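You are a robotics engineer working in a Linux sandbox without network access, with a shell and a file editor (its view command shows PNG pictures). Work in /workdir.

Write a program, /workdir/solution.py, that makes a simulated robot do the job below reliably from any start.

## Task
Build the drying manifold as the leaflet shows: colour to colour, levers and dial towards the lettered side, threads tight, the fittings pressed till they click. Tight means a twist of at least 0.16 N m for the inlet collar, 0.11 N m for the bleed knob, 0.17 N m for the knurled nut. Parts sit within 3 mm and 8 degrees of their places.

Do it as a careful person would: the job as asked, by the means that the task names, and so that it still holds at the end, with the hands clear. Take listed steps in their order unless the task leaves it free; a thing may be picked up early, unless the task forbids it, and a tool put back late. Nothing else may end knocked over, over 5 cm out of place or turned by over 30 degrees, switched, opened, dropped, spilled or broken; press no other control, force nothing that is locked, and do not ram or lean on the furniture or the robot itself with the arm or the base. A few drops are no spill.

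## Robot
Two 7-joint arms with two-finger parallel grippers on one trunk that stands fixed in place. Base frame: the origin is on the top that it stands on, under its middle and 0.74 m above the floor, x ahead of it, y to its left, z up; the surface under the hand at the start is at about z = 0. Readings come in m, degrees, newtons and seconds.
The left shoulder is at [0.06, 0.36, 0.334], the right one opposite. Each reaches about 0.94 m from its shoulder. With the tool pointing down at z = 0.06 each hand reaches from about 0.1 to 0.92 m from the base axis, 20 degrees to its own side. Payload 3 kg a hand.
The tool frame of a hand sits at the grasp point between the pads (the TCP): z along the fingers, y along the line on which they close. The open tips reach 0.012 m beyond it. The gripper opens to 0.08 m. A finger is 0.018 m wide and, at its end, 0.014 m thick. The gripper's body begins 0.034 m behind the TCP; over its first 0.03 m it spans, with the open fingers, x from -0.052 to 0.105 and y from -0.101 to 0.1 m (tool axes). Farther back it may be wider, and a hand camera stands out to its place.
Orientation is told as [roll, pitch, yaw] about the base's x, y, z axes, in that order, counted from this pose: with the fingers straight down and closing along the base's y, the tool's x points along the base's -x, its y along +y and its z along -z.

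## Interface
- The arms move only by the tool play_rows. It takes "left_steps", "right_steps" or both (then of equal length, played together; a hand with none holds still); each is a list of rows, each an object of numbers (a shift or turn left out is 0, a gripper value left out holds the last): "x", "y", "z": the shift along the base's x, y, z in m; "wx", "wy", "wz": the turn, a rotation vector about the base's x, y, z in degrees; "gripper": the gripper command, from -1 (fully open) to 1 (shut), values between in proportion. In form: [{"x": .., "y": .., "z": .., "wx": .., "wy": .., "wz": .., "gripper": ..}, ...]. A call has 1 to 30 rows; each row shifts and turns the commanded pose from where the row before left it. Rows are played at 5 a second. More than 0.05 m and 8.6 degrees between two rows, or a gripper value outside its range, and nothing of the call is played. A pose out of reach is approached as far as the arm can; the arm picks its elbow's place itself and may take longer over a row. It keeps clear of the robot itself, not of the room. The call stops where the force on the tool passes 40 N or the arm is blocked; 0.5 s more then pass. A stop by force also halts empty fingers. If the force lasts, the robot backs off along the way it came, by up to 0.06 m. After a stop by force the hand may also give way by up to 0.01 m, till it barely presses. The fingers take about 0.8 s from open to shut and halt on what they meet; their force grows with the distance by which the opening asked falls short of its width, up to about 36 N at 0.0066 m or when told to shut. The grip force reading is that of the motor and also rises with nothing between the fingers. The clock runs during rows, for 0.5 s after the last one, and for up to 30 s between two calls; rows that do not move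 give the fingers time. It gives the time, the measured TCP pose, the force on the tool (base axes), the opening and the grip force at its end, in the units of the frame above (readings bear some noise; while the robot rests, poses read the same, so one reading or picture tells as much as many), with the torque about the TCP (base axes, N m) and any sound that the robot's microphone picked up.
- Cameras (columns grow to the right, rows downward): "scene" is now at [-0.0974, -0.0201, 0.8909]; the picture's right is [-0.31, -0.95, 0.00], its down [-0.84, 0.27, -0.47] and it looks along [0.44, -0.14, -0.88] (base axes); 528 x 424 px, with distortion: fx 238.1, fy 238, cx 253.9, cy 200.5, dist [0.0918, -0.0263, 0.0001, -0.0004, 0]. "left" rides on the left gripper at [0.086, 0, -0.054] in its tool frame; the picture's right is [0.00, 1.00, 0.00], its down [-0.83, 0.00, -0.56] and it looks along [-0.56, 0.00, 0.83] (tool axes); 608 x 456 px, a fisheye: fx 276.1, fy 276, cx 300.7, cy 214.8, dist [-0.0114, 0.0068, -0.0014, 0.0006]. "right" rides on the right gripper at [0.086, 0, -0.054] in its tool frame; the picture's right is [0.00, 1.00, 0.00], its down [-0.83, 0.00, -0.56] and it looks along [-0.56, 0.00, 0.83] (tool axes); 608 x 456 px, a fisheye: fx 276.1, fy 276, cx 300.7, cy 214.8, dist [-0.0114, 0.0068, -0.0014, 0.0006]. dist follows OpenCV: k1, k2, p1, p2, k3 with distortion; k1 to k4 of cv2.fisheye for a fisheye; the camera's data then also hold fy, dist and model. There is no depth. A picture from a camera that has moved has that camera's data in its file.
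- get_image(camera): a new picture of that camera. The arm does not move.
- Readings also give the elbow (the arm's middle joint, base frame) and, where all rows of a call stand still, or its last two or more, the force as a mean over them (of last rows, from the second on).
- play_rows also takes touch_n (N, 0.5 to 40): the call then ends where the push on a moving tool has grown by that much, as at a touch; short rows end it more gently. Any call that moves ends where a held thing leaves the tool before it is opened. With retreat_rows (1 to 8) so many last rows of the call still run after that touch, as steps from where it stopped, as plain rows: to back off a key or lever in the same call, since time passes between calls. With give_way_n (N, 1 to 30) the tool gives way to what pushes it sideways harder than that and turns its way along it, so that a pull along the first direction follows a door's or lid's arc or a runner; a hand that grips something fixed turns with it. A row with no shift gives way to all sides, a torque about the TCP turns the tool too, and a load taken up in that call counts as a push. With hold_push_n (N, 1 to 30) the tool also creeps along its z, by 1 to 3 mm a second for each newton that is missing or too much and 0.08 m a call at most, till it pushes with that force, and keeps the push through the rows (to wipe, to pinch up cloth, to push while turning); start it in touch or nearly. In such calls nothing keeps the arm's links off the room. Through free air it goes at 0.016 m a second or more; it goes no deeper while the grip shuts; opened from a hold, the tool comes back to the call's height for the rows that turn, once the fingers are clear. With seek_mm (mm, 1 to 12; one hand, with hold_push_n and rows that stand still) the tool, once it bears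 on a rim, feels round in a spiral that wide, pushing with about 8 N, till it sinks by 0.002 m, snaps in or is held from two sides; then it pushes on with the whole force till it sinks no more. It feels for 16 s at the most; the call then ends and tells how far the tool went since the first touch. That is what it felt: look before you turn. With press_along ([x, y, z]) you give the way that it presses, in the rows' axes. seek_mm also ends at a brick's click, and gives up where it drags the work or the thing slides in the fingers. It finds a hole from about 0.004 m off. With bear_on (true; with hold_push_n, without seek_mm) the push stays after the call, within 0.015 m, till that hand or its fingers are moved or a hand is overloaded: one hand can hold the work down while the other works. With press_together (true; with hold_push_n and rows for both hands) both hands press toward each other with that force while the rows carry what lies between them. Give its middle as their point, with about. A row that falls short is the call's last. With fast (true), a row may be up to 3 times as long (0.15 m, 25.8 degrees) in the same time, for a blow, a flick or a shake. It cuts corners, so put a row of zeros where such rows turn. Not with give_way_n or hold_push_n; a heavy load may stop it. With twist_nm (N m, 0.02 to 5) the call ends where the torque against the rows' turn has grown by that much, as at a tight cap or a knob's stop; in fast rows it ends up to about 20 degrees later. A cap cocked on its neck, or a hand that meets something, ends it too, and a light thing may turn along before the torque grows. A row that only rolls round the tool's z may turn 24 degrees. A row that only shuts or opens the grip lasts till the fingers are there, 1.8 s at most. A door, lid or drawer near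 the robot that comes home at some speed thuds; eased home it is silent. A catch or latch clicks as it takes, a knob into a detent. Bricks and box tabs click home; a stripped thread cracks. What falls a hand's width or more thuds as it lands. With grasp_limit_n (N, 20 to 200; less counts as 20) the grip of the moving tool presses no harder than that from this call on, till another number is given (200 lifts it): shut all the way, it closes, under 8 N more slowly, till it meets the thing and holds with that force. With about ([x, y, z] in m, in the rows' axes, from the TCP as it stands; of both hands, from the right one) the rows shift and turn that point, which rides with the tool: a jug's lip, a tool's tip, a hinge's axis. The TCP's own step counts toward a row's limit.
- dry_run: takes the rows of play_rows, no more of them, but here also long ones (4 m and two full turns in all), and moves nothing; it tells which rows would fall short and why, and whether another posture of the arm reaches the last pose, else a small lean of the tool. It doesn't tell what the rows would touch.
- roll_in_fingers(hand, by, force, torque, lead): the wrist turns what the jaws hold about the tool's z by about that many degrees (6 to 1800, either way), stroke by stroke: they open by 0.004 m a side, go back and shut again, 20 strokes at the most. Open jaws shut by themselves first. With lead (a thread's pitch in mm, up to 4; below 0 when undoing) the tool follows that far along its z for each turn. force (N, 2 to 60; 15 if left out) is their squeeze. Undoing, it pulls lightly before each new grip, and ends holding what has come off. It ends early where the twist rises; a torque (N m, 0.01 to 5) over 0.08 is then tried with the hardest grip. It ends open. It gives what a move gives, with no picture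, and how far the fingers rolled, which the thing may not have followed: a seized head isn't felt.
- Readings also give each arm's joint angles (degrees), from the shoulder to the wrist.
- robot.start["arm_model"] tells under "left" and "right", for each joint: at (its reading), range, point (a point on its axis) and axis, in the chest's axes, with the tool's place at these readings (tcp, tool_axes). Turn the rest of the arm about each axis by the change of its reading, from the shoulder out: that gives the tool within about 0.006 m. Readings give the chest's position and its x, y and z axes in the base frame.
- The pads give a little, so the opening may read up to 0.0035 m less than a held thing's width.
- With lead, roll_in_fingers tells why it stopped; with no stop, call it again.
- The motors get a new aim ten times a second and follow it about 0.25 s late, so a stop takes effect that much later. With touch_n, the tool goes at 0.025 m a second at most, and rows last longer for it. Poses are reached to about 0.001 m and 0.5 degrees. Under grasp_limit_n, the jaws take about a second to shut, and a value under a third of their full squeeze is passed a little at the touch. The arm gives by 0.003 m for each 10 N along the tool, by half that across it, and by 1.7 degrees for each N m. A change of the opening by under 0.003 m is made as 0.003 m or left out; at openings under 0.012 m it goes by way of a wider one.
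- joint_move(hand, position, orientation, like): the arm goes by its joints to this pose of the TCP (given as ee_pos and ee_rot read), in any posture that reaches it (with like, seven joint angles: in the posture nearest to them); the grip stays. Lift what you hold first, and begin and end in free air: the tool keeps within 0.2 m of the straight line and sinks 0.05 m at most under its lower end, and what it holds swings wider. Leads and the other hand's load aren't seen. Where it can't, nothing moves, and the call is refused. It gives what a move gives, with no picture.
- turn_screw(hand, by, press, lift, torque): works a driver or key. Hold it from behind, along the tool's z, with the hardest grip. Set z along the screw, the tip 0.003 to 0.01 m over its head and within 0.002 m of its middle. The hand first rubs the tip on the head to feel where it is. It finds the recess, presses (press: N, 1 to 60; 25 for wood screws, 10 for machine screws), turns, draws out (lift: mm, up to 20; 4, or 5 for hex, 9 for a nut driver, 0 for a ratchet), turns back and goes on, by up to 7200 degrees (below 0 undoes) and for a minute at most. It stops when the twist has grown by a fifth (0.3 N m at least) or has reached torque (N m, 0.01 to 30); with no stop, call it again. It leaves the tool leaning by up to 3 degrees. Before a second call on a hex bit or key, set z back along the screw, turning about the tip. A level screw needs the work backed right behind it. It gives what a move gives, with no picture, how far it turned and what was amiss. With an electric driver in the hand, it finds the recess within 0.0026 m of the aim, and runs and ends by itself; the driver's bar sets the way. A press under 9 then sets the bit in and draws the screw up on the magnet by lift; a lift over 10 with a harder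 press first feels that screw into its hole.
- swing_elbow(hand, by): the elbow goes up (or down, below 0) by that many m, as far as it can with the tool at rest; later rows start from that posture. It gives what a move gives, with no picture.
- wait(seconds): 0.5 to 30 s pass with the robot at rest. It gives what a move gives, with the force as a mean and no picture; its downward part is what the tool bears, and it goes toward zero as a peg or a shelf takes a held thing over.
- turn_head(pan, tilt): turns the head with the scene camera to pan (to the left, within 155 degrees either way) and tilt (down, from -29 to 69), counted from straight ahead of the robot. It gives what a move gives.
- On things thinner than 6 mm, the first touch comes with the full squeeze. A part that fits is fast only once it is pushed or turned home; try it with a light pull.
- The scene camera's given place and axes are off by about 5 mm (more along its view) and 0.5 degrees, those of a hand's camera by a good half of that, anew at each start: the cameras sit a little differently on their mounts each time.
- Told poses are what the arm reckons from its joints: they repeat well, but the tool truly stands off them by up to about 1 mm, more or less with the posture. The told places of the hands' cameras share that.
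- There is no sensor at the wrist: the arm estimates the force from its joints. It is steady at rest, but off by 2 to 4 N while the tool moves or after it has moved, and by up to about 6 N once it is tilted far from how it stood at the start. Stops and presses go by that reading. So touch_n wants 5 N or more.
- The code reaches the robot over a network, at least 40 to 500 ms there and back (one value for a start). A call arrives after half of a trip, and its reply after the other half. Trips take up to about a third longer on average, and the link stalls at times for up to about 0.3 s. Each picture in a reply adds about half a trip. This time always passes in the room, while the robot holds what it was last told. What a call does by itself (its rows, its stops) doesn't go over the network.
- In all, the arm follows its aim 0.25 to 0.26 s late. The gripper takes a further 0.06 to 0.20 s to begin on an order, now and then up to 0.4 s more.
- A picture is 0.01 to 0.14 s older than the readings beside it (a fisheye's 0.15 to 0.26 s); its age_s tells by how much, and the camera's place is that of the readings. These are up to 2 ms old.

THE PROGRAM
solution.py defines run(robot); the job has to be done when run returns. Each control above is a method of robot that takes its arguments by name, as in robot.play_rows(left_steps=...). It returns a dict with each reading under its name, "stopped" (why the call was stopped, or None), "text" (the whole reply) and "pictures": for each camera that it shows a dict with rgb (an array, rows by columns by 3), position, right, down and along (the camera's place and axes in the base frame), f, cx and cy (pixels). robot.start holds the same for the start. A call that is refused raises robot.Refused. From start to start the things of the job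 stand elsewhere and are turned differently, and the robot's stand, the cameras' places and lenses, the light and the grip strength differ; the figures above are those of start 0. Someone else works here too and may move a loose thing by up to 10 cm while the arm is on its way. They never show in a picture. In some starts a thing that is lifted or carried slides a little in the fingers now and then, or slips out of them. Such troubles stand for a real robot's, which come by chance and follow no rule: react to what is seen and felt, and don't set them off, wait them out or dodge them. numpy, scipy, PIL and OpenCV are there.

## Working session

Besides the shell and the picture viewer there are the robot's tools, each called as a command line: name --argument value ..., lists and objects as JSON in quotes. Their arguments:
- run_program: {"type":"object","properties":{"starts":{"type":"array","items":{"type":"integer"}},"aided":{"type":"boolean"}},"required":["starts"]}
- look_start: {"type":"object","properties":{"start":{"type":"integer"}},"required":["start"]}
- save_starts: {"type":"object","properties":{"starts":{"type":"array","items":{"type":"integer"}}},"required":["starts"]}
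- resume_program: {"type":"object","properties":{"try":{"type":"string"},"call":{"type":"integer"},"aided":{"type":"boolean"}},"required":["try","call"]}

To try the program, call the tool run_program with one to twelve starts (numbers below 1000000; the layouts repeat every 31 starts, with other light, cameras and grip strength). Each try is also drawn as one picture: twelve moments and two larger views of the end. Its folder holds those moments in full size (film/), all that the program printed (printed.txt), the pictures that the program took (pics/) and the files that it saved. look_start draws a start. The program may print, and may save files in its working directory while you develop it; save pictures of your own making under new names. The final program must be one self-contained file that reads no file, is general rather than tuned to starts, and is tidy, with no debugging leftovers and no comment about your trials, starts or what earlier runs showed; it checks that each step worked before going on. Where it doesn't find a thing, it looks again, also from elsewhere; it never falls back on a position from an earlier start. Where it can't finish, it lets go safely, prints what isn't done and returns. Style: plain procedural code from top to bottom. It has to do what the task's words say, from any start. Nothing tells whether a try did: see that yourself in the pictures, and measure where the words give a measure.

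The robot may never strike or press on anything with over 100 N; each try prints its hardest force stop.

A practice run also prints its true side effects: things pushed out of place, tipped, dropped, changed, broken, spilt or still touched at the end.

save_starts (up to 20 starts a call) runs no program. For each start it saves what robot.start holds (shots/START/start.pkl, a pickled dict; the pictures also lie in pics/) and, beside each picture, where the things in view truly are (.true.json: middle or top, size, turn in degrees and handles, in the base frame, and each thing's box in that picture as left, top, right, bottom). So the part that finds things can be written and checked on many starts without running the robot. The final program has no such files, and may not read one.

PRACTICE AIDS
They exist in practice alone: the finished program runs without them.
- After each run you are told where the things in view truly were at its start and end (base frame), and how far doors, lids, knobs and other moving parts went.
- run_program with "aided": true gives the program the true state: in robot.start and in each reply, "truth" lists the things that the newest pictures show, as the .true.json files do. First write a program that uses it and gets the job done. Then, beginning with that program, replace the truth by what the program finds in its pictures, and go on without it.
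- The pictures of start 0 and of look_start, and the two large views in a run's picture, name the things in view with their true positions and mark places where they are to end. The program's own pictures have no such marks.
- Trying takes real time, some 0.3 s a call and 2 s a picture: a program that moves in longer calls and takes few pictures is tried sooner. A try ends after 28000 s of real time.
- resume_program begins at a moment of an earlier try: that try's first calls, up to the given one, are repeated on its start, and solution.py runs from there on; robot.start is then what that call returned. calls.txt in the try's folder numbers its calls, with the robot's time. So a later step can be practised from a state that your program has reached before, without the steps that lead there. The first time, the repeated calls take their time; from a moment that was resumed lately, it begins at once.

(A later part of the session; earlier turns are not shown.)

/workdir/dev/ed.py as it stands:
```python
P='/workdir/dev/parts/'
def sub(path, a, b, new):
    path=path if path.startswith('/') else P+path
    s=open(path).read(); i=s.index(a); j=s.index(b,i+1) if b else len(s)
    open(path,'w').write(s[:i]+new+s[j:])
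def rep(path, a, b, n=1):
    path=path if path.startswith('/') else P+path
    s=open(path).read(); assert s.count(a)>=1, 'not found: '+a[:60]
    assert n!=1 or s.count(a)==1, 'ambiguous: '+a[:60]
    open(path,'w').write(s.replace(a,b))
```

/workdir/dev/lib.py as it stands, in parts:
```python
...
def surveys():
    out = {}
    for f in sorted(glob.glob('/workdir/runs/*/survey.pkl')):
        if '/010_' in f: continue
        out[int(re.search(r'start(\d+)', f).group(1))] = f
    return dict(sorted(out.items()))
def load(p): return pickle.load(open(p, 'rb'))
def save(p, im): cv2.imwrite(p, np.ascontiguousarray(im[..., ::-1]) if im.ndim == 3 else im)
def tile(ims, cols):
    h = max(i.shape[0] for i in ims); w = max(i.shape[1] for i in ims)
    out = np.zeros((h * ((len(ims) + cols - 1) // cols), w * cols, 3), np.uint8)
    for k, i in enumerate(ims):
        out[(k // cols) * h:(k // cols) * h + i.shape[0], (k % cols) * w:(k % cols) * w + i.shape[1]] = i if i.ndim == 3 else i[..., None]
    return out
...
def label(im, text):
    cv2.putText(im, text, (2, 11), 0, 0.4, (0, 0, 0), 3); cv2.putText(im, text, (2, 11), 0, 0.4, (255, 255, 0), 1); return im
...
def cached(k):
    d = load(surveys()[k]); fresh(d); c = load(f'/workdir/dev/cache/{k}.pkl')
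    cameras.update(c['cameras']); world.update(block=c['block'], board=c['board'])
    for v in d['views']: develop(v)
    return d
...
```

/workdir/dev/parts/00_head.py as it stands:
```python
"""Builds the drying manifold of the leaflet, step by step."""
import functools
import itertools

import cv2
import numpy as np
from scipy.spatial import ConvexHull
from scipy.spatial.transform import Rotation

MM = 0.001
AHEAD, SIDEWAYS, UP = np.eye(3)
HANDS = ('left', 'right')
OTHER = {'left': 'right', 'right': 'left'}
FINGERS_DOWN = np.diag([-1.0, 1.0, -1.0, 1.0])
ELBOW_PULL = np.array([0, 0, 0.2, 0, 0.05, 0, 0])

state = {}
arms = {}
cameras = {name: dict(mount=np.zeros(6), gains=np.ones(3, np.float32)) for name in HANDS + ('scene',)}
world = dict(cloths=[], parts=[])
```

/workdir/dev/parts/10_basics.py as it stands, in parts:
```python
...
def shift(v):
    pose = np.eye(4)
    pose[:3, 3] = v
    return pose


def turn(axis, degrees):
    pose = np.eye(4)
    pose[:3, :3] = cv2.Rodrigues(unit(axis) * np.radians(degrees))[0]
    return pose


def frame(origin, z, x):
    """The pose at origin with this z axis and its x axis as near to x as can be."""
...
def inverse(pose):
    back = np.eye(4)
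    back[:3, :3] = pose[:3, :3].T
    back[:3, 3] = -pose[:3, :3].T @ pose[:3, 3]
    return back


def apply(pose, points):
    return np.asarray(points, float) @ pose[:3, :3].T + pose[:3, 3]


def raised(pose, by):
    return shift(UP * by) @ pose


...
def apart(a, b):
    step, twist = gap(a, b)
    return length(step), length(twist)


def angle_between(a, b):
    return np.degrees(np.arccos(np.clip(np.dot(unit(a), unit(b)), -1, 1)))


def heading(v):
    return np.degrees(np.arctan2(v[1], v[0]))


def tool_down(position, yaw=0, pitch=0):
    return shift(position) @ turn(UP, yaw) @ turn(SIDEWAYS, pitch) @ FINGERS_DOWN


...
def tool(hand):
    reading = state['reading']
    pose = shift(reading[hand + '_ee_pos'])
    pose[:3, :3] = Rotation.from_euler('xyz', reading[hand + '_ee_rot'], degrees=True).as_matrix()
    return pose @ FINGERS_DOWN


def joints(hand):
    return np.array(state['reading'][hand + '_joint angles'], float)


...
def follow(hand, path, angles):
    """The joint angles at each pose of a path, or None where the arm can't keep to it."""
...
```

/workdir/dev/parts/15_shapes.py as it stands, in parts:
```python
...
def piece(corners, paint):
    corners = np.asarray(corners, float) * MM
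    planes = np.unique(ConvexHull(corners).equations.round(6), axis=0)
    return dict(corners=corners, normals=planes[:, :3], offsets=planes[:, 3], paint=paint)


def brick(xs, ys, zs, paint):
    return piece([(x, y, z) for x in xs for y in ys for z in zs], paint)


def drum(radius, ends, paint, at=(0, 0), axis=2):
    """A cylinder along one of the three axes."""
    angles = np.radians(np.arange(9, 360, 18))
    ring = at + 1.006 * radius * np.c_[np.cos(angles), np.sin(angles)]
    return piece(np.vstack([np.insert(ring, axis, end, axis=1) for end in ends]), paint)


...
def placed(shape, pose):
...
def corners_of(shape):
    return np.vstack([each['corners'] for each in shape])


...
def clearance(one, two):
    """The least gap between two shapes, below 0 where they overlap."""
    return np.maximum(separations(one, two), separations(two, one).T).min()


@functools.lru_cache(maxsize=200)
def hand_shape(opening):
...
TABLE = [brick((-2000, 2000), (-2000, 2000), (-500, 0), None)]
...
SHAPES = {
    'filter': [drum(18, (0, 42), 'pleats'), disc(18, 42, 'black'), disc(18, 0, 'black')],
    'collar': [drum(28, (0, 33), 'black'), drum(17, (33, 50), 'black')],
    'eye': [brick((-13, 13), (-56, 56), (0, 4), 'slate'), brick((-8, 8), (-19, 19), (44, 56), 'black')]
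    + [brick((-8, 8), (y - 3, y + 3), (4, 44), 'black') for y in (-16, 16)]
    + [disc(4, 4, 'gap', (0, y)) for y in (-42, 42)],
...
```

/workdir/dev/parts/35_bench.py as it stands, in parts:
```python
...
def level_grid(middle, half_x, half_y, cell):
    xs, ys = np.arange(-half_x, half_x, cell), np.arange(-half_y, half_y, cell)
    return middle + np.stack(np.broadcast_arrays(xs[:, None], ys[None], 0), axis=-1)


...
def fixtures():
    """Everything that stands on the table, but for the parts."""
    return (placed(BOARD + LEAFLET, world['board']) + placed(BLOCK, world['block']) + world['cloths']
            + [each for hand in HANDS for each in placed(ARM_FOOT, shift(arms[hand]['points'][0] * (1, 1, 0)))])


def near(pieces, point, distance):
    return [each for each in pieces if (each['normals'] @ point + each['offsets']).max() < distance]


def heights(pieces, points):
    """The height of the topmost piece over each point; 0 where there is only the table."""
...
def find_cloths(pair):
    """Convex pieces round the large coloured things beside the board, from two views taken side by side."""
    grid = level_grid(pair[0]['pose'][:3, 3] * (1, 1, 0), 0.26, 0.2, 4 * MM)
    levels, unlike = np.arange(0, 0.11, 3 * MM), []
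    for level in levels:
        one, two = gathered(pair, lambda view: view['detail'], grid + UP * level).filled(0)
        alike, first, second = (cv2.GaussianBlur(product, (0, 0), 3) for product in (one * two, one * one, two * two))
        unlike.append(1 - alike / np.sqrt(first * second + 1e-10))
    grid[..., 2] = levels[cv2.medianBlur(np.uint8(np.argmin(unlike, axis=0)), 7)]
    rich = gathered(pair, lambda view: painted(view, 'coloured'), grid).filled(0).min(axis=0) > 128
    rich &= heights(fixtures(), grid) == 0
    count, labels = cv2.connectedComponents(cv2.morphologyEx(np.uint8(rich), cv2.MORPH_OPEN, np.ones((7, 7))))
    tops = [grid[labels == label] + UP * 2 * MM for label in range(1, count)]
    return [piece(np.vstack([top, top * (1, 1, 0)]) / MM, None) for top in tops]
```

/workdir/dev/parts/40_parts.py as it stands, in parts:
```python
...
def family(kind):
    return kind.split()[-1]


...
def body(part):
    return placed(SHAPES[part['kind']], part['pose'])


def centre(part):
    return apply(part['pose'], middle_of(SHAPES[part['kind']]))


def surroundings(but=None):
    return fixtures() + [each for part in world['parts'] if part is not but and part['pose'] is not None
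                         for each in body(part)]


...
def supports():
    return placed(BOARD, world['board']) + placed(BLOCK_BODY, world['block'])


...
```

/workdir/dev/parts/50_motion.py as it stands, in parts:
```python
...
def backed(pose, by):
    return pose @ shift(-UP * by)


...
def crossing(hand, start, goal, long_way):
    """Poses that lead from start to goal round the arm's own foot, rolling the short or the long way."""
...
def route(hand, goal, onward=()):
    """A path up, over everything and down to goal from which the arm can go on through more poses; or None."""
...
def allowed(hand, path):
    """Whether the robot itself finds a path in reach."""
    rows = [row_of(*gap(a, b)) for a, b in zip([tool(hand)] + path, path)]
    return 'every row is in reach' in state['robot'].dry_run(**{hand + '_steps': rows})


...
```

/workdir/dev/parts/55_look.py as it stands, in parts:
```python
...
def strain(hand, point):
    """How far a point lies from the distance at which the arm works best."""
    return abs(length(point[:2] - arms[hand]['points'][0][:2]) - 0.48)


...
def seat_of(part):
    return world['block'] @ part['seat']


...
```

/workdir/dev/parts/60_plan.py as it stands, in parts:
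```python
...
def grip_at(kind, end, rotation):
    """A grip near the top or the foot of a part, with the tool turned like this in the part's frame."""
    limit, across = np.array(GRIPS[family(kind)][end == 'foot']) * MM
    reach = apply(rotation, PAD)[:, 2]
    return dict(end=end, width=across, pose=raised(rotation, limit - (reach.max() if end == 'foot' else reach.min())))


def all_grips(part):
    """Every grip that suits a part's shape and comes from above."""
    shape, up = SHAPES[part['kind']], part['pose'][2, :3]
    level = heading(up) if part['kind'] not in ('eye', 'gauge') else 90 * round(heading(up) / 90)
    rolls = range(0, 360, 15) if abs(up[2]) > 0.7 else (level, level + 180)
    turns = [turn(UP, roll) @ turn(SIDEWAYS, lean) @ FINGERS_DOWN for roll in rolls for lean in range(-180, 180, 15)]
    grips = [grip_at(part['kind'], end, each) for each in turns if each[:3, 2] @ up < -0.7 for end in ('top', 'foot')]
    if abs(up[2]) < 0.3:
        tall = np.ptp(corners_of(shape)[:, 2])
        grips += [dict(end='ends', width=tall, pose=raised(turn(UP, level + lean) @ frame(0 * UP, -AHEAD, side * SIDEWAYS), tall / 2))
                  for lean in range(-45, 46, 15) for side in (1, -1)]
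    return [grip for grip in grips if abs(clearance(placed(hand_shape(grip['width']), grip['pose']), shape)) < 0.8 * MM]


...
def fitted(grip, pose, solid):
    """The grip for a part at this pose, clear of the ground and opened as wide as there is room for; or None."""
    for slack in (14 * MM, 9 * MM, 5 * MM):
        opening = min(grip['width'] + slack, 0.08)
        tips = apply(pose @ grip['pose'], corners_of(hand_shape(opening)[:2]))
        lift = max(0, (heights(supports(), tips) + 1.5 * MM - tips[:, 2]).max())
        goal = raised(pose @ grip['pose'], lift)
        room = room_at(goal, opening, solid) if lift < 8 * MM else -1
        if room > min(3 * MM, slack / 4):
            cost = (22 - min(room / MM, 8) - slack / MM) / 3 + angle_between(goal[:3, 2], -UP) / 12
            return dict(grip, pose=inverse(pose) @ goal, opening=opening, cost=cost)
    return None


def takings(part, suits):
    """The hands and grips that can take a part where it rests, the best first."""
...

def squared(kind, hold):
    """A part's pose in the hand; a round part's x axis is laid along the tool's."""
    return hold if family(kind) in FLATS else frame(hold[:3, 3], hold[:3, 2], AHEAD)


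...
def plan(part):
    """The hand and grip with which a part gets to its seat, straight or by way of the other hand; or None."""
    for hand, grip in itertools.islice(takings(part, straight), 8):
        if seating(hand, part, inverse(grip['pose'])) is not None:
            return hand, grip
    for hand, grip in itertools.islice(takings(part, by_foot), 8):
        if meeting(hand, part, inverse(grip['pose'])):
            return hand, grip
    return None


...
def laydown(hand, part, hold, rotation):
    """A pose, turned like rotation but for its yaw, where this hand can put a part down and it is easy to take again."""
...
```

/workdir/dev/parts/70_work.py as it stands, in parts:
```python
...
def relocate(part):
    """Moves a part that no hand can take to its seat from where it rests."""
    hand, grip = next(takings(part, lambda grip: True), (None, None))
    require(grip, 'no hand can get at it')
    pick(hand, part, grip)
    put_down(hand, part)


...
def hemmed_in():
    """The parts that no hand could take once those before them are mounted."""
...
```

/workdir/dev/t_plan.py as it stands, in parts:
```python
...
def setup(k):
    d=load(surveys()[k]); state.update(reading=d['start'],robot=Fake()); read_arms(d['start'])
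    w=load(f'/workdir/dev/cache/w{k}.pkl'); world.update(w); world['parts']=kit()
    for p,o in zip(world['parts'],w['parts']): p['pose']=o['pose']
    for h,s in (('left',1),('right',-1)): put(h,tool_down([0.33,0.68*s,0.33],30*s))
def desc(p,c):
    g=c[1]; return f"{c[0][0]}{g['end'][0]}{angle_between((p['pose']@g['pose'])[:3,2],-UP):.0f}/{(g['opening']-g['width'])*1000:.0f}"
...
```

```bash
cd /workdir; export OMP_NUM_THREADS=1 OPENBLAS_NUM_THREADS=1; cat > dev/t_stuck.py <<'E'
import sys; A=sys.argv[1:]; __name__='x'
exec(open('/workdir/dev/t_plan.py').read())
def topview(p,half=.07,cell=.0007):
    c=centre(p); g=level_grid(c,half,half,cell); h=heights(surroundings(p),g); m=heights(body(p),g)>0
    im=cv2.applyColorMap(np.uint8(np.clip(h*3000,0,255)),cv2.COLORMAP_JET)[...,::-1].copy(); im[m]=255
    return np.ascontiguousarray(im[::-1,::-1])
def one(k):
    setup(k); ims=[]; n=0
    for p in world['parts']:
        if p['pose'] is not None and not next(takings(p,lambda g:True),None): ims.append(label(topview(p),f"{k} {p['kind']} {centre(p)[:2]}"))
    return ims
import __main__; __main__.one=one; one.__module__='__main__'
R=sum(Pool(2).map(one,[int(a) for a in A] or list(surveys()),1),[]); print(len(R))
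save('/tmp/a.png',tile(R[:54],9))
E
while pgrep -f t_find.py >/dev/null; do sleep 5; done; cat /tmp/find.log
```

```text
1: 40s col 69/0**(3.1,9v12)** 
0: 53s fil 41/38 redval 79/0**(0.9,84v90)** greval 66/0**(4.3,89v90)** 
2: 49s 
3: 45s 
4: 57s nut 59/39 
5: 57s bluval 77/0**(7.7,90v90)** 
6: 52s fil 46/34 
7: 51s kno 29/19**(496.3,0v0)** redtai 64/14**(1.0,82v90)** 
9: 43s yelval 68/33**(7.2,92v90)** greval 73/17**(2.0,96v90)** 
8: 53s 
11: 53s fil 64/39**(2.7,0v0)** 
10: 58s fil 57/38 
12: 42s fil 57/37 
13: 51s fil 54/32**(2.5,0v0)** 
14: 49s greval 61/19**(6.0,90v90)** 
17: 58s 
19: 73s fil 68/33**(3.0,2v0)** 
20: 70s 
22: 59s nut 85/71 nut 80/71**(2.6,0v7)** 
25: 51s gau 63/48 
27: 51s nut 73/57 sto 69/51 
28: 55s 
29: 73s nut 76/27**(2.9,2v0)** 
```

```bash
cd /workdir; export OMP_NUM_THREADS=1 OPENBLAS_NUM_THREADS=1; while pgrep -f "python dev/t_find" >/dev/null; do sleep 5; done; tail -8 /tmp/find.log; time python dev/t_stuck.py
```

```text
17: 58s 
19: 73s fil 68/33**(3.0,2v0)** 
20: 70s 
22: 59s nut 85/71 nut 80/71**(2.6,0v7)** 
25: 51s gau 63/48 
27: 51s nut 73/57 sto 69/51 
28: 55s 
29: 73s nut 76/27**(2.9,2v0)** 
101
real	1m15.776s
user	2m23.426s
sys	0m0.254s
```

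View /tmp/a.png

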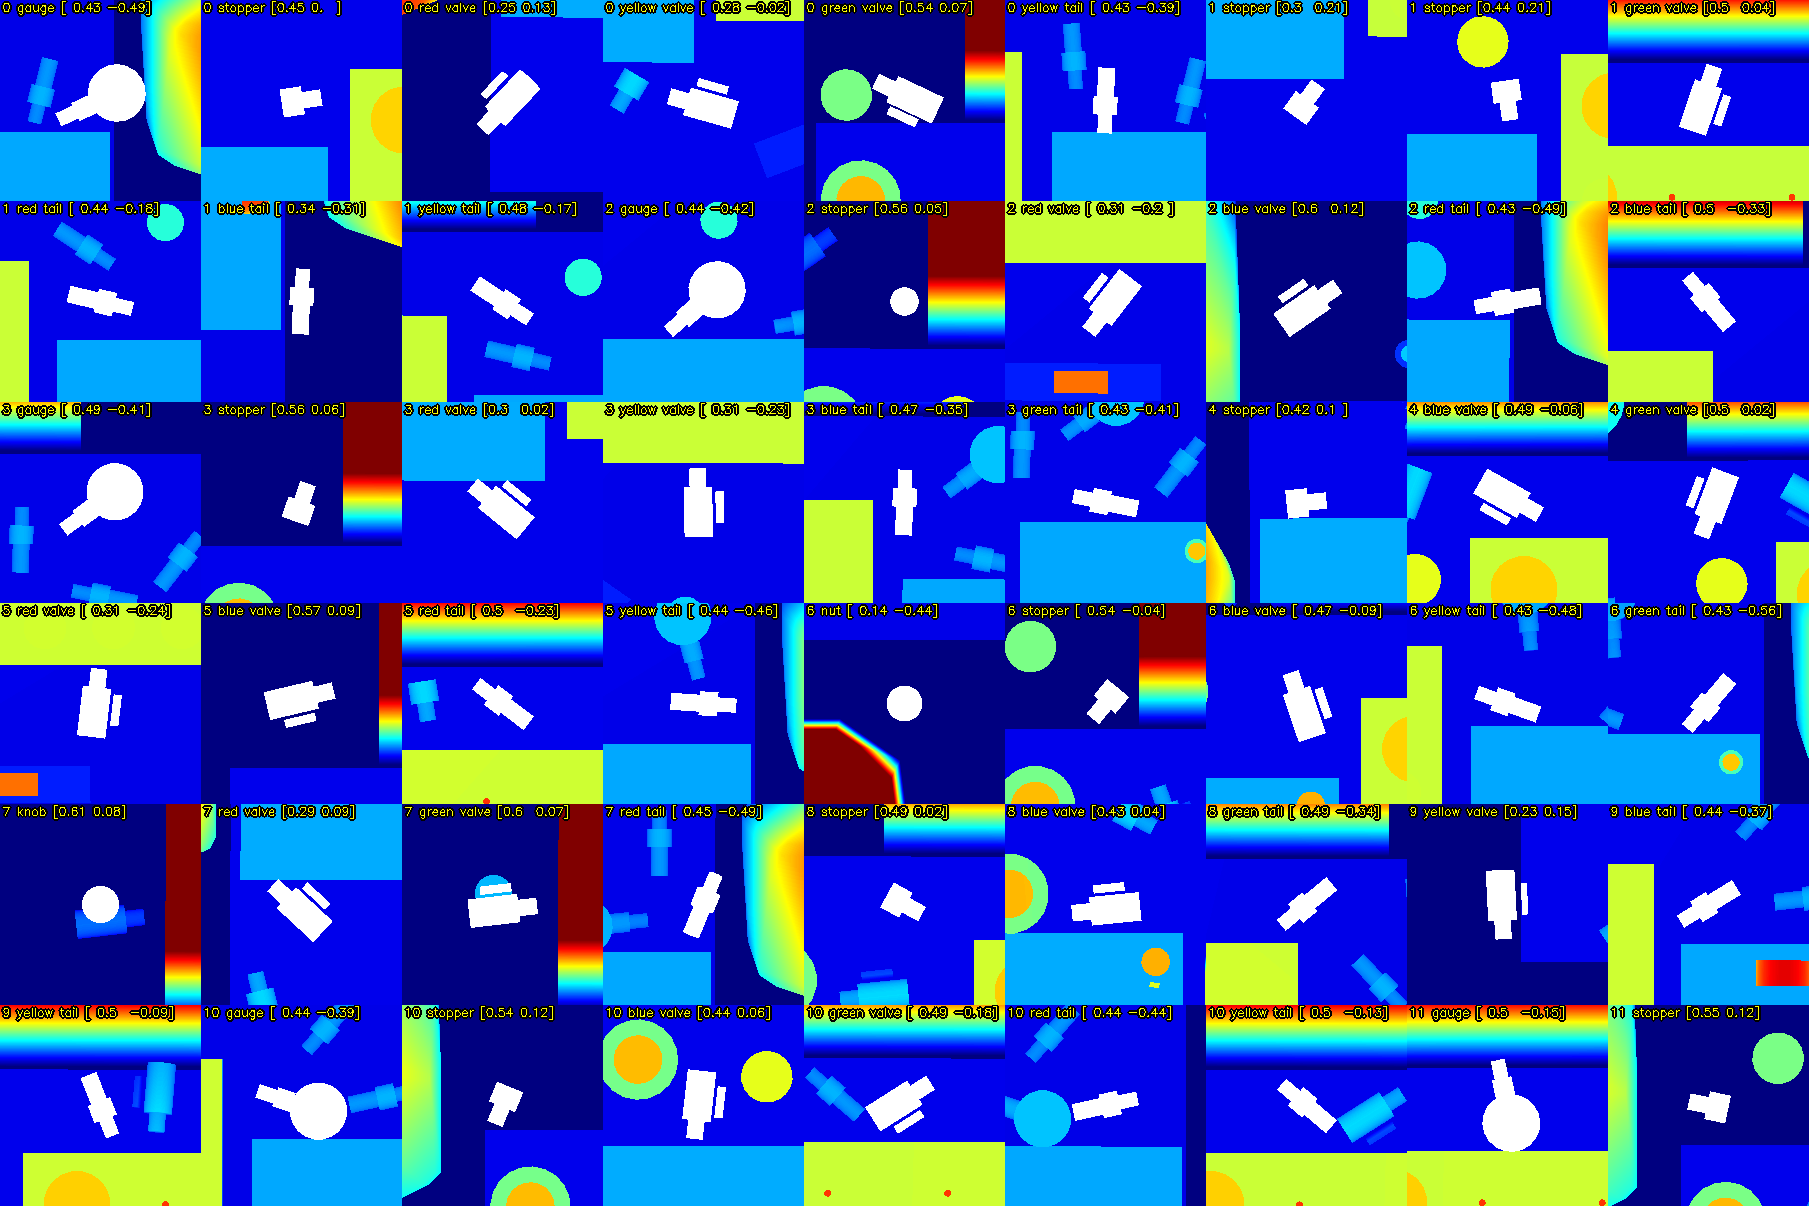

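```bash
cd /workdir; export OMP_NUM_THREADS=1 OPENBLAS_NUM_THREADS=1; python - <<'E'
exec(open('dev/ed.py').read())
sub('15_shapes.py','@functools','PORTS = ','''FINGERS = [piece([(x * half, side * y, z) for x in (1, -1) for half, thick, z in ((9, 14, 12), (10.5, 27, -34))
                  for y in (0, thick)], None) for side in (1, -1)]
PALM = [piece([(x * half, y, z) for x in (1, -1) for y in (-101, 101) for half, z in ((20, -34), (30, -60), (32, -100))], None),
        brick((-52, -20), (-18, 18), (-48, -84), None),
        piece([(x, y, z) for y in (-16, 16) for x, z in ((98, -48), (111, -68), (75, -62), (90, -100))], None),
        drum(48, (-100, -260), None)]


def hand_shape(opening):
    return placed(FINGERS[:1], shift(SIDEWAYS * opening / 2)) + placed(FINGERS[1:], shift(-SIDEWAYS * opening / 2)) + PALM


''')
rep('00_head.py','import functools\n','')
sub('60_plan.py','def all_grips','def squared','''def square_grips(part):
    """The grips from above that lie flat against a part."""
    shape, up = SHAPES[part['kind']], part['pose'][2, :3]
    level = heading(up) if part['kind'] not in ('eye', 'gauge') else 90 * round(heading(up) / 90)
    rolls = range(0, 360, 15) if abs(up[2]) > 0.7 else (level, level + 180)
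    turns = [turn(UP, roll) @ turn(SIDEWAYS, lean) @ FINGERS_DOWN for roll in rolls for lean in range(-180, 180, 15)]
    grips = [grip_at(part['kind'], end, each) for each in turns if each[:3, 2] @ up < -0.7 for end in ('top', 'foot')]
    return [grip for grip in grips if abs(clearance(placed(hand_shape(grip['width']), grip['pose']), shape)) < 0.8 * MM]


def pinches(part):
    """Grips across a lying part at any angle; it may turn in them, so they serve only to move it."""
    middle = apply(part['pose'], SHAPES[part['kind']][0]['corners'].mean(axis=0))
    grid = level_grid(middle, 0.07, 0.07, MM)
    footprint = grid[heights(body(part), grid) > 0]
    grips = []
    for yaw, offset in itertools.product(range(0, 360, 15), np.array([0, 4, -4, 9, -9]) * MM):
        axes = tool_down(middle, yaw) @ shift(AHEAD * offset)
        points = apply(inverse(axes), footprint)
        points = points[abs(points[:, 0]) < 10 * MM]
        low, high = points[:, 1].min() - MM / 2, points[:, 1].max() + MM / 2
        first, second = (points[abs(points[:, 1] - end) < 1.5 * MM, 0] for end in (low, high))
        skew = max(0, first.min() - second.max(), second.min() - first.max())
        grips += [dict(end='any', width=high - low, risk=3 + (abs(offset) + skew / 2) / (3 * MM),
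                       pose=inverse(part['pose']) @ axes @ shift(SIDEWAYS * (low + high) / 2) @ turn(SIDEWAYS, lean))
                  for lean in range(-45, 46, 15) if high - low < 0.072]
    return grips


def room_at(pose, opening, solid):
    """The room round the open hand at this pose and on its way there; below 0 where it would touch something."""
    shape = hand_shape(opening)
    if clearance(placed(shape, pose), solid) < 0.7 * MM:
        return -1
    return min(clearance(placed(shape, each), solid) for each in (raised(pose, 8 * MM), backed(pose, 0.025), backed(pose, 0.05)))


def fitted(grip, part, solid):
    """The grip clear of the ground, opened as wide and set as deep as there is room for; or None."""
    pose = part['pose'] @ grip['pose']
    if clearance(placed(hand_shape(grip['width'] + 5 * MM), raised(pose, 8 * MM)), solid) < 0:
        return None
    for slack, shallower in np.array([(14, 0), (9, 0), (9, 3), (5, 0), (5, 3)]) * MM:
        opening = min(grip['width'] + slack, 0.08)
        tips = apply(pose, corners_of(hand_shape(opening)[:2]))
        lift = max(0, (heights(supports(), tips) + 1.5 * MM - tips[:, 2]).max()) + shallower
        goal = raised(pose, lift)
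        room = room_at(goal, opening, solid) if lift < 8.6 * MM else -1
        if room > min(3 * MM, slack / 4) and clearance(placed(hand_shape(opening), goal), body(part)) > 1.5 * MM:
            cost = (22 - min(room / MM, 8) - (slack - shallower) / MM) / 3 + angle_between(goal[:3, 2], -UP) / 12
            return dict(grip, pose=inverse(part['pose']) @ goal, opening=opening, cost=cost + grip['risk'])
    return None


def takings(part, grips):
    """Those of these grips with which a hand can take a part where it rests, the best first."""
    solid = near(surroundings(part), centre(part), 0.25) + TABLE
    options = []
    for hand, grip in itertools.product(HANDS, filter(None, [fitted(grip, part, solid) for grip in grips])):
        goal = part['pose'] @ grip['pose']
        failed = sum(other == hand and apart(goal, pose)[1] < 25 for other, pose in part['tried'])
        options.append((grip['cost'] + 8 * strain(hand, goal[:3, 3]) + 2 * failed + goal[0, 0] / 4, hand, grip, goal))
    for _, hand, grip, goal in sorted(options, key=lambda option: option[0]):
        path = strain(hand, goal[:3, 3]) < 0.42 and route(hand, backed(goal, 0.05), [goal])
        if path and allowed(hand, path + [goal]):
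            yield hand, grip


def any_taking(part):
    lying = abs(part['pose'][2, 2]) < 0.7
    return next(takings(part, square_grips(part) + (pinches(part) if lying else [])), None)


''')
rep('60_plan.py',"    return dict(end=end, width=across, pose=","    lever_hidden = family(kind) == 'valve' and end == 'top' and rotation[0, 0] < 0\n    return dict(end=end, width=across, risk=3 * lever_hidden,\n                pose=")
rep('60_plan.py',"takings(part, straight)","takings(part, filter(straight, grips))")
rep('60_plan.py',"takings(part, by_foot)","takings(part, filter(by_foot, grips))")
rep('60_plan.py',"""or None.\"\"\"
    for hand, grip in itertools.islice(""","""or None.\"\"\"
    grips = square_grips(part)
    for hand, grip in itertools.islice(""")
rep('70_work.py',"""    hand, grip = next(takings(part, lambda grip: True), (None, None))
""","""    hand, grip = any_taking(part) or (None, None)
""")
sub('/workdir/dev/t_plan.py','def one(k)',None,'''def topview(p,half=.11,cell=.0011):
    c=centre(p); g=level_grid(c,half,half,cell); h=heights(surroundings(p),g); m=heights(body(p),g)>0
    im=cv2.applyColorMap(np.uint8(np.clip(h*2500,0,255)),cv2.COLORMAP_JET)[...,::-1].copy(); im[m]=255
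    return np.ascontiguousarray(im[::-1,::-1])
def one(k):
    setup(k); t0=time.time(); out=f'{k}: '; ims=[]; awk=hemmed_in(); name=lambda p:''.join(w[:3] for w in p['kind'].split())
    for step,p in enumerate(world['parts']):
        for o in list(awk):
            c=any_taking(o)
            if not c: continue
            out+=f"[{step} {name(o)} {desc(o,c)} r{c[1]['risk']:.0f}"; awk=[a for a in awk if a is not o]
            pose=laydown(c[0],o,inverse(c[1]['pose']),shift(-o['pose'][:3,3])@o['pose'])
            if pose is None: out+=' NOPLACE'
            else: o['pose']=pose
            out+='] '
        if p['pose'] is not None and not plan(p):
            out+=f'**{name(p)} NONE** '; ims.append(label(topview(p),f"{k} {name(p)} {centre(p)[:2]}"))
        awk=[a for a in awk if a is not p]
        p['pose']=seat_of(p)
    print(out,f'{time.time()-t0:.0f}s',flush=True)
    return ims
if __name__=='__main__':
    R=sum(Pool(2).map(one,[int(a) for a in sys.argv[1:]] or list(surveys()),1),[])
    if R: save('/tmp/a.png',tile(R[:40],8))
''')
E
timeout 570 python dev/t_plan.py
```

```text
1: [0 sto ra0/14 r3] [0 sto la0/5 r3] [0 redval rf0/14 r0] [0 greval la0/14 r4] [0 blutai la0/9 r6] [7 redtai ra15/14 r6]  25s
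0: [0 nut lt0/14 r0] [0 kno rt15/14 r0] [0 gau ra15/14 r3] [0 sto rf15/14 r0] [0 sto la0/5 r3] [0 redval ra0/14 r3] [0 yelval la0/14 r3] [0 redtai rt0/9 r0] [0 blutai ra0/14 r3] [0 yeltai rt0/14 r0] [0 gretai rt15/14 r0] **greval NONE**  34s
3: [0 kno rt15/14 r0] [0 gau ra0/14 r3] [0 redval ra0/14 r3] [0 yelval la0/14 r4] [0 greval lt0/14 r0] [0 blutai ra0/14 r6] **sto NONE** **gretai NONE**  27s
4: [0 nut lt0/14 r0] [0 kno rt15/14 r0] [0 sto la15/14 r6] [0 redval la0/14 r3] [0 bluval ra0/14 r3] [0 greval la0/14 r3] [0 redtai ra0/14 r3] [0 yeltai rt0/14 r0] [0 gretai rt0/14 r0]  15s
2: [0 gau ra0/14 r3] [0 sto lt0/14 r0] [0 bluval la0/14 r3] [0 blutai ra0/14 r3] [0 yeltai ra0/14 r4] [0 gretai rt15/14 r0] **redtai NONE**  56s
5: [0 kno rt15/14 r0] [0 gau rf15/14 r0] [0 sto la0/14 r5] [0 sto rf15/14 r0] [0 redval la0/14 r3] [0 bluval la0/9 r5] [0 redtai ra0/14 r4] [0 blutai rt3/14 r0] [0 yeltai ra15/14 r3]  17s
7: [0 gau ra0/9 r3] [0 sto ra0/14 r3] [0 redval ra0/14 r4] [0 yelval lf0/14 r0] [0 redtai ra0/14 r7] [0 gretai ra0/14 r3] **kno NONE** [6 greval la0/5 r7] **gretai NONE**  21s
8: [0 kno rt15/14 r0] [0 sto la0/14 r3] [0 sto la0/14 r3] [0 redval ra0/14 r3] [0 redtai rt0/9 r0] [0 yeltai rt0/14 r0] [0 gretai ra0/14 r5] **bluval NONE**  25s
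9: [0 yelval ra15/14 r3] [0 redtai ra0/14 r3] [0 blutai ra30/5 r9] [0 gretai ra0/14 r3] [13 yeltai rf15/5 r0]  18s
6: [0 nut rt30/14 r0] [0 gau rf5/14 r0] [0 bluval rf15/9 r0] [0 yelval lf0/14 r0] [0 greval rt0/14 r0] [0 blutai rt15/14 r0] [0 gretai ra15/14 r9] **nut NONE** **sto NONE** **greval NONE** **yeltai NONE** **gretai NONE**  88s
10: [0 bluval la0/5 r6] [0 redtai ra15/14 r6] [0 yeltai ra0/14 r6] [0 gretai rf15/14 r0] [1 gau ra0/14 r4] [1 greval ra0/14 r5] **sto NONE** **bluval NONE**  21s
11: [0 fil lt30/14 r0] [0 gau ra0/14 r3] [0 yelval la0/14 r5] [0 greval la0/14 r3] [0 yeltai ra0/14 r3] [3 sto la15/5 r7] **sto NONE** **greval NONE**  24s
12: [0 kno rt15/14 r0] [0 gau ra0/14 r3] [0 sto ra0/14 r3] [0 redval ra0/14 r4] [0 greval lt0/14 r0] [0 redtai ra0/9 r6] [0 blutai ra0/14 r5] [0 yeltai rf0/14 r0] [0 gretai rt15/9 r0] **gretai NONE**  27s
14: [0 sto ra0/14 r3] [0 gretai rt0/14 r0] [2 sto la30/9 r3] [2 greval la15/9 r7] [7 blutai rt3/14 r0] **gretai NONE**  21s
13: [0 nut rt30/14 r0] [0 sto la0/14 r6] [0 greval rf0/14 r0] [0 redtai ra0/14 r4] [0 blutai ra15/14 r6] [0 yeltai rf0/14 r0] [0 gretai ra0/14 r6] **greval NONE** **gretai NONE**  52s
17: [0 eye lt30/14 r0] [0 redval la0/14 r3] [0 yelval la0/14 r4] [0 blutai rt0/14 r0] [0 gretai rt15/14 r0] **sto NONE** **bluval NONE** **yelval NONE** **greval NONE** **redtai NONE** [14 yeltai ra30/14 r6]  58s
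19: [0 sto la0/14 r3] [0 bluval lf15/14 r0] [0 yeltai rt15/14 r0] **greval NONE** **redtai NONE** **gretai NONE**  43s
22: [0 eye rt45/14 r0] [0 redval ra0/5 r3] [0 yelval lf0/14 r0] [0 greval lt0/14 r0] [0 redtai ra0/14 r3] [0 blutai ra0/14 r4] [0 gretai rt15/14 r0] **redval NONE** **yelval NONE**  19s
20: [0 col lt15/14 r0] [0 gau ra0/14 r3] [0 sto la0/9 r3] [0 redval ra0/14 r5] [0 bluval la15/14 r5] [0 yelval la0/14 r3] [0 greval lt0/9 r0 NOPLACE] [0 redtai ra0/14 r4] [0 yeltai ra0/14 r3] **greval NONE** **blutai NONE** [15 gretai ra15/14 r4]  36s
27: [0 eye rf45/14 r0] [0 kno ra15/14 r3] [0 gau rf15/14 r0] [0 sto ra0/14 r6] [0 sto la0/9 r4] [0 yelval lf0/14 r0] [0 redtai ra0/5 r3] [0 yeltai ra0/14 r6] [0 gretai rt15/14 r0] **yeltai NONE**  25s
25: [0 eye rf35/14 r0] [0 sto ra0/14 r4] [0 sto ra0/14 r3] [0 bluval la15/14 r3] [0 blutai rt0/14 r0] [0 yeltai rt15/14 r0] [0 gretai rt15/14 r0] **greval NONE** **gretai NONE**  84s
28: [0 fil la0/14 r6] [0 nut rt30/14 r0] [0 gau ra15/14 r3] [0 yelval lf0/14 r0] [0 greval rf0/14 r0] [0 redtai rt15/14 r0] [0 blutai rt15/14 r0] [0 gretai rt0/14 r0] **greval NONE** **gretai NONE**  121s
29: [0 kno rt15/14 r0] [0 gau ra0/14 r3] [0 sto ra0/14 r3] [0 sto rt0/14 r0] [0 greval lt0/9 r0] [0 redtai ra15/9 r7] [0 gretai rt15/14 r0] **bluval NONE** **gretai NONE**  176s
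```

View /tmp/a.png

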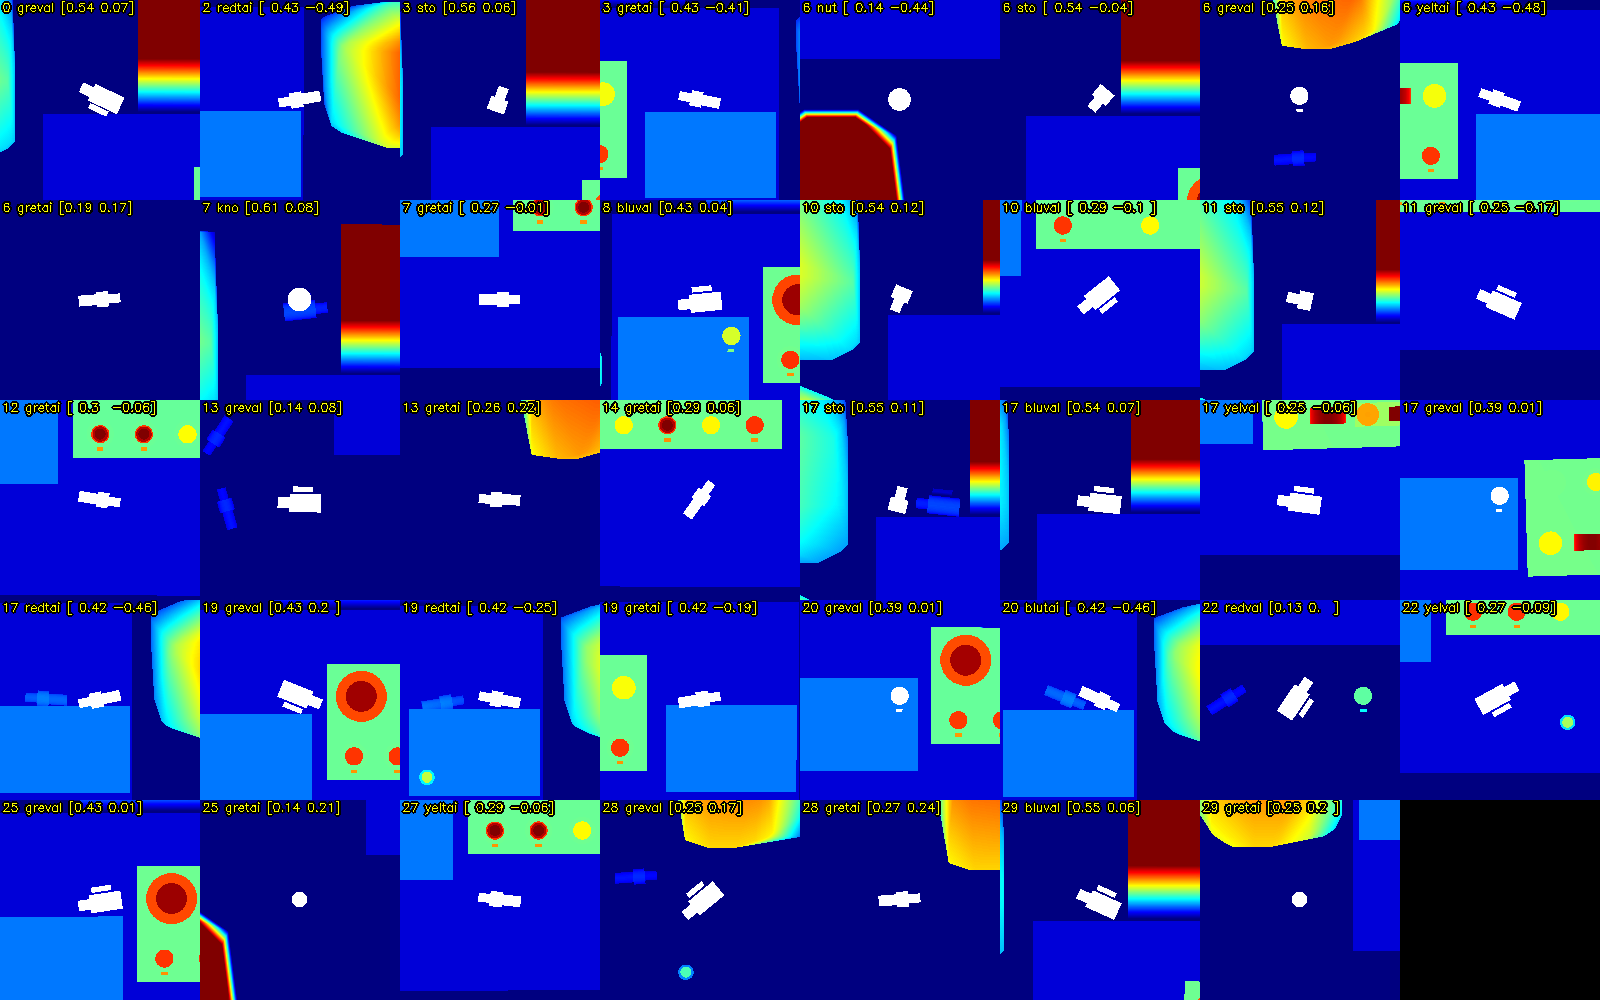

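```bash
cd /workdir; export OMP_NUM_THREADS=1 OPENBLAS_NUM_THREADS=1; python - <<'E'
exec(open('dev/ed.py').read())
rep('35_bench.py',"    grid[..., 2] = levels[cv2.medianBlur(np.uint8(np.argmin(unlike, axis=0)), 7)]\n",
"    best = cv2.medianBlur(np.uint8(np.argmin(unlike, axis=0)), 7)\n    grid[..., 2] = levels[cv2.morphologyEx(best, cv2.MORPH_OPEN, np.ones((9, 9)))]\n")
rep('35_bench.py',"grid[labels == label] + UP * 2 * MM for","grid[labels == label] + UP * MM for")
E
cat > /tmp/t5.py <<'E'
exec(open('/workdir/dev/lib.py').read())
ims=[]
for k in (17,19,20,22,25,27,28,29):
    d=cached(k); V=d['views'][1:]
    world['cloths']=find_cloths(V[0:2]); world['cloths']=world['cloths']+find_cloths(V[8:10])
    print(k,[round(c['corners'][:,2].max()*1000) for c in world['cloths']])
    w=load(f'/workdir/dev/cache/w{k}.pkl'); w['cloths']=world['cloths']; pickle.dump(w,open(f'/workdir/dev/cache/w{k}.pkl','wb'))
    g=level_grid(world['board'][:3,3]+[.1,0,0],.25,.52,.0028); h=heights(fixtures(),g)
    ims.append(np.ascontiguousarray(cv2.applyColorMap(np.uint8(np.clip(h*2500,0,255)),cv2.COLORMAP_JET)[::-1,::-1,::-1]))
save('/tmp/a.png',tile(ims,4))
w22=load('/workdir/dev/cache/w22.pkl')
for k in range(15):
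    w=load(f'/workdir/dev/cache/w{k}.pkl'); w['cloths']=placed(w22['cloths'],shift([0,w['board'][1,3]-w22['board'][1,3],0])); pickle.dump(w,open(f'/workdir/dev/cache/w{k}.pkl','wb'))
E
python /tmp/t5.py
cat > /tmp/t6.py <<'E'
__name__='x'
exec(open('/workdir/dev/t_plan.py').read())
setup(6); p=[p for p in world['parts'] if p['kind']=='nut' and centre(p)[0]<.16][0]; c=centre(p)
solid=near(surroundings(p),c,.25)+TABLE
print(arms['right']['limits'])
for g in square_grips(p):
    f=fitted(g,p,solid)
    if f:
        P=p['pose']@f['pose']; ln=angle_between(P[:3,2],-UP)
        if ln>25: print(round(ln),round(heading(P[:3,2])),round(P[2,0],1),[follow(h,crossing(h,tool(h),P,lw),joints(h)) is not None for h in HANDS for lw in (0,1)],end=' | ')
for lean in (30,45,52,60,70):
  for hd in (90,120,140,160,180):
    z=apply(turn(UP,hd),[np.sin(np.radians(lean)),0,-np.cos(np.radians(lean))])
    for sx in (1,-1):
        P=frame(c+UP*.008,z,sx*UP)
        for lw in (0,1):
            q=follow('right',crossing('right',tool('right'),P,lw),joints('right'))
            if q: print('\n',lean,hd,sx,q[-1].round(),round(clearance(placed(hand_shape(.034),P),solid)*1000),end='')
E
python /tmp/t6.py
```

```text
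17 [76, 52, 79]
19 [73, 67, 82]
20 [73, 70, 79]
22 [73, 49, 79]
25 [73, 67, 79]
27 [76, 61, 82]
28 [73, 28, 64, 82]
29 [73, 61, 79]
[[-164.  -99. -164.    6. -164.  -33. -209.]
 [ 164.   99.  164.  174.  164.  179.  119.]]
30 -173 0.5 [False, False, False, False] | 45 -173 0.7 [False, False, False, False] | 30 97 -0.5 [False, False, False, False] | 30 112 -0.5 [False, False, False, False] | 30 127 -0.5 [False, False, False, False] | 30 172 -0.5 [False, False, False, False] | 30 -173 -0.5 [False, False, False, False] | 45 97 0.7 [False, False, False, False] | 45 112 0.7 [False, False, False, False] | 45 127 0.7 [False, False, True, False] | 45 142 0.7 [False, False, True, False] | 45 157 0.7 [False, False, False, False] | 45 172 0.7 [False, False, False, False] | 
 45 120 1 [-47.  15.  -1. 172.  14.  38.  -3.] -6
 45 120 -1 [ -33.   16.  -12.  172.   22.   39. -188.] -25
 45 140 1 [-43.  15.   1. 172.  -2.  38.   1.] -6
 45 140 -1 [ -30.   15.   -8.  172.    5.   38. -184.] -25
 45 160 1 [-39.  15.   4. 172. -19.  38.   5.] 0
 52 90 1 [-53.  19.  -8. 169.  35.  46.  -9.] -1
 52 90 -1 [ -38.   21.  -20.  168.   42.   50. -193.] -30
 52 120 1 [-47.  19.  -2. 167.  13.  46.  -3.] -6
 52 120 -1 [ -37.   20.  -10.  167.   18.   47. -187.] -30
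 52 140 1 [-42.  19.   1. 167.  -2.  46.   1.] -6
 52 140 -1 [ -33.   19.   -6.  167.    3.   46. -183.] -30
 52 160 1 [-38.  19.   5. 167. -16.  46.   4.] -3
 52 160 -1 [ -28.   19.   -3.  168.  -11.   45. -179.] -30
 52 180 1 [-35.  20.   9. 168. -31.  47.   8.] -3
 52 180 -1 [ -22.   19.   -1.  169.  -25.   45. -176.] -30
 60 90 1 [-55.  25.  -9. 164.  32.  55.  -9.] -8
 60 90 -1 [ -44.   26.  -17.  163.   36.   57. -192.] -44
 60 120 1 [-48.  24.  -3. 162.  11.  54.  -3.] -12
 60 120 -1 [ -40.   25.   -8.  162.   15.   55. -186.] -44
 60 140 1 [-42.  24.   1. 161.  -2.  54.   1.] -12
 60 140 -1 [ -36.   24.   -4.  161.    2.   54. -182.] -44
 60 160 1 [-37.  25.   5. 162. -15.  54.   4.] -12
 60 160 -1 [ -30.   24.   -0.  162.  -11.   54. -179.] -44
 60 180 1 [-33.  25.  10. 163. -28.  55.   8.] -12
 60 180 -1 [ -23.   24.    2.  164.  -23.   53. -176.] -44
 70 90 1 [-56.  32. -10. 157.  29.  65.  -9.] -17
 70 90 -1 [ -50.   32.  -15.  157.   32.   66. -192.] -63
 70 120 1 [-48.  31.  -3. 155.  11.  64.  -3.] -19
 70 120 -1 [ -44.   31.   -6.  155.   13.   65. -185.] -63
 70 140 1 [-42.  31.   1. 155.  -1.  64.   1.] -24
 70 140 -1 [ -39.   31.   -1.  155.    0.   64. -181.] -63
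 70 160 1 [-36.  31.   5. 155. -13.  64.   4.] -24
 70 160 -1 [ -32.   31.    2.  155.  -11.   64. -178.] -63
 70 180 1 [-31.  32.  10. 157. -26.  65.   9.] -24
 70 180 -1 [ -25.   31.    5.  157.  -22.   64. -174.] -63
```

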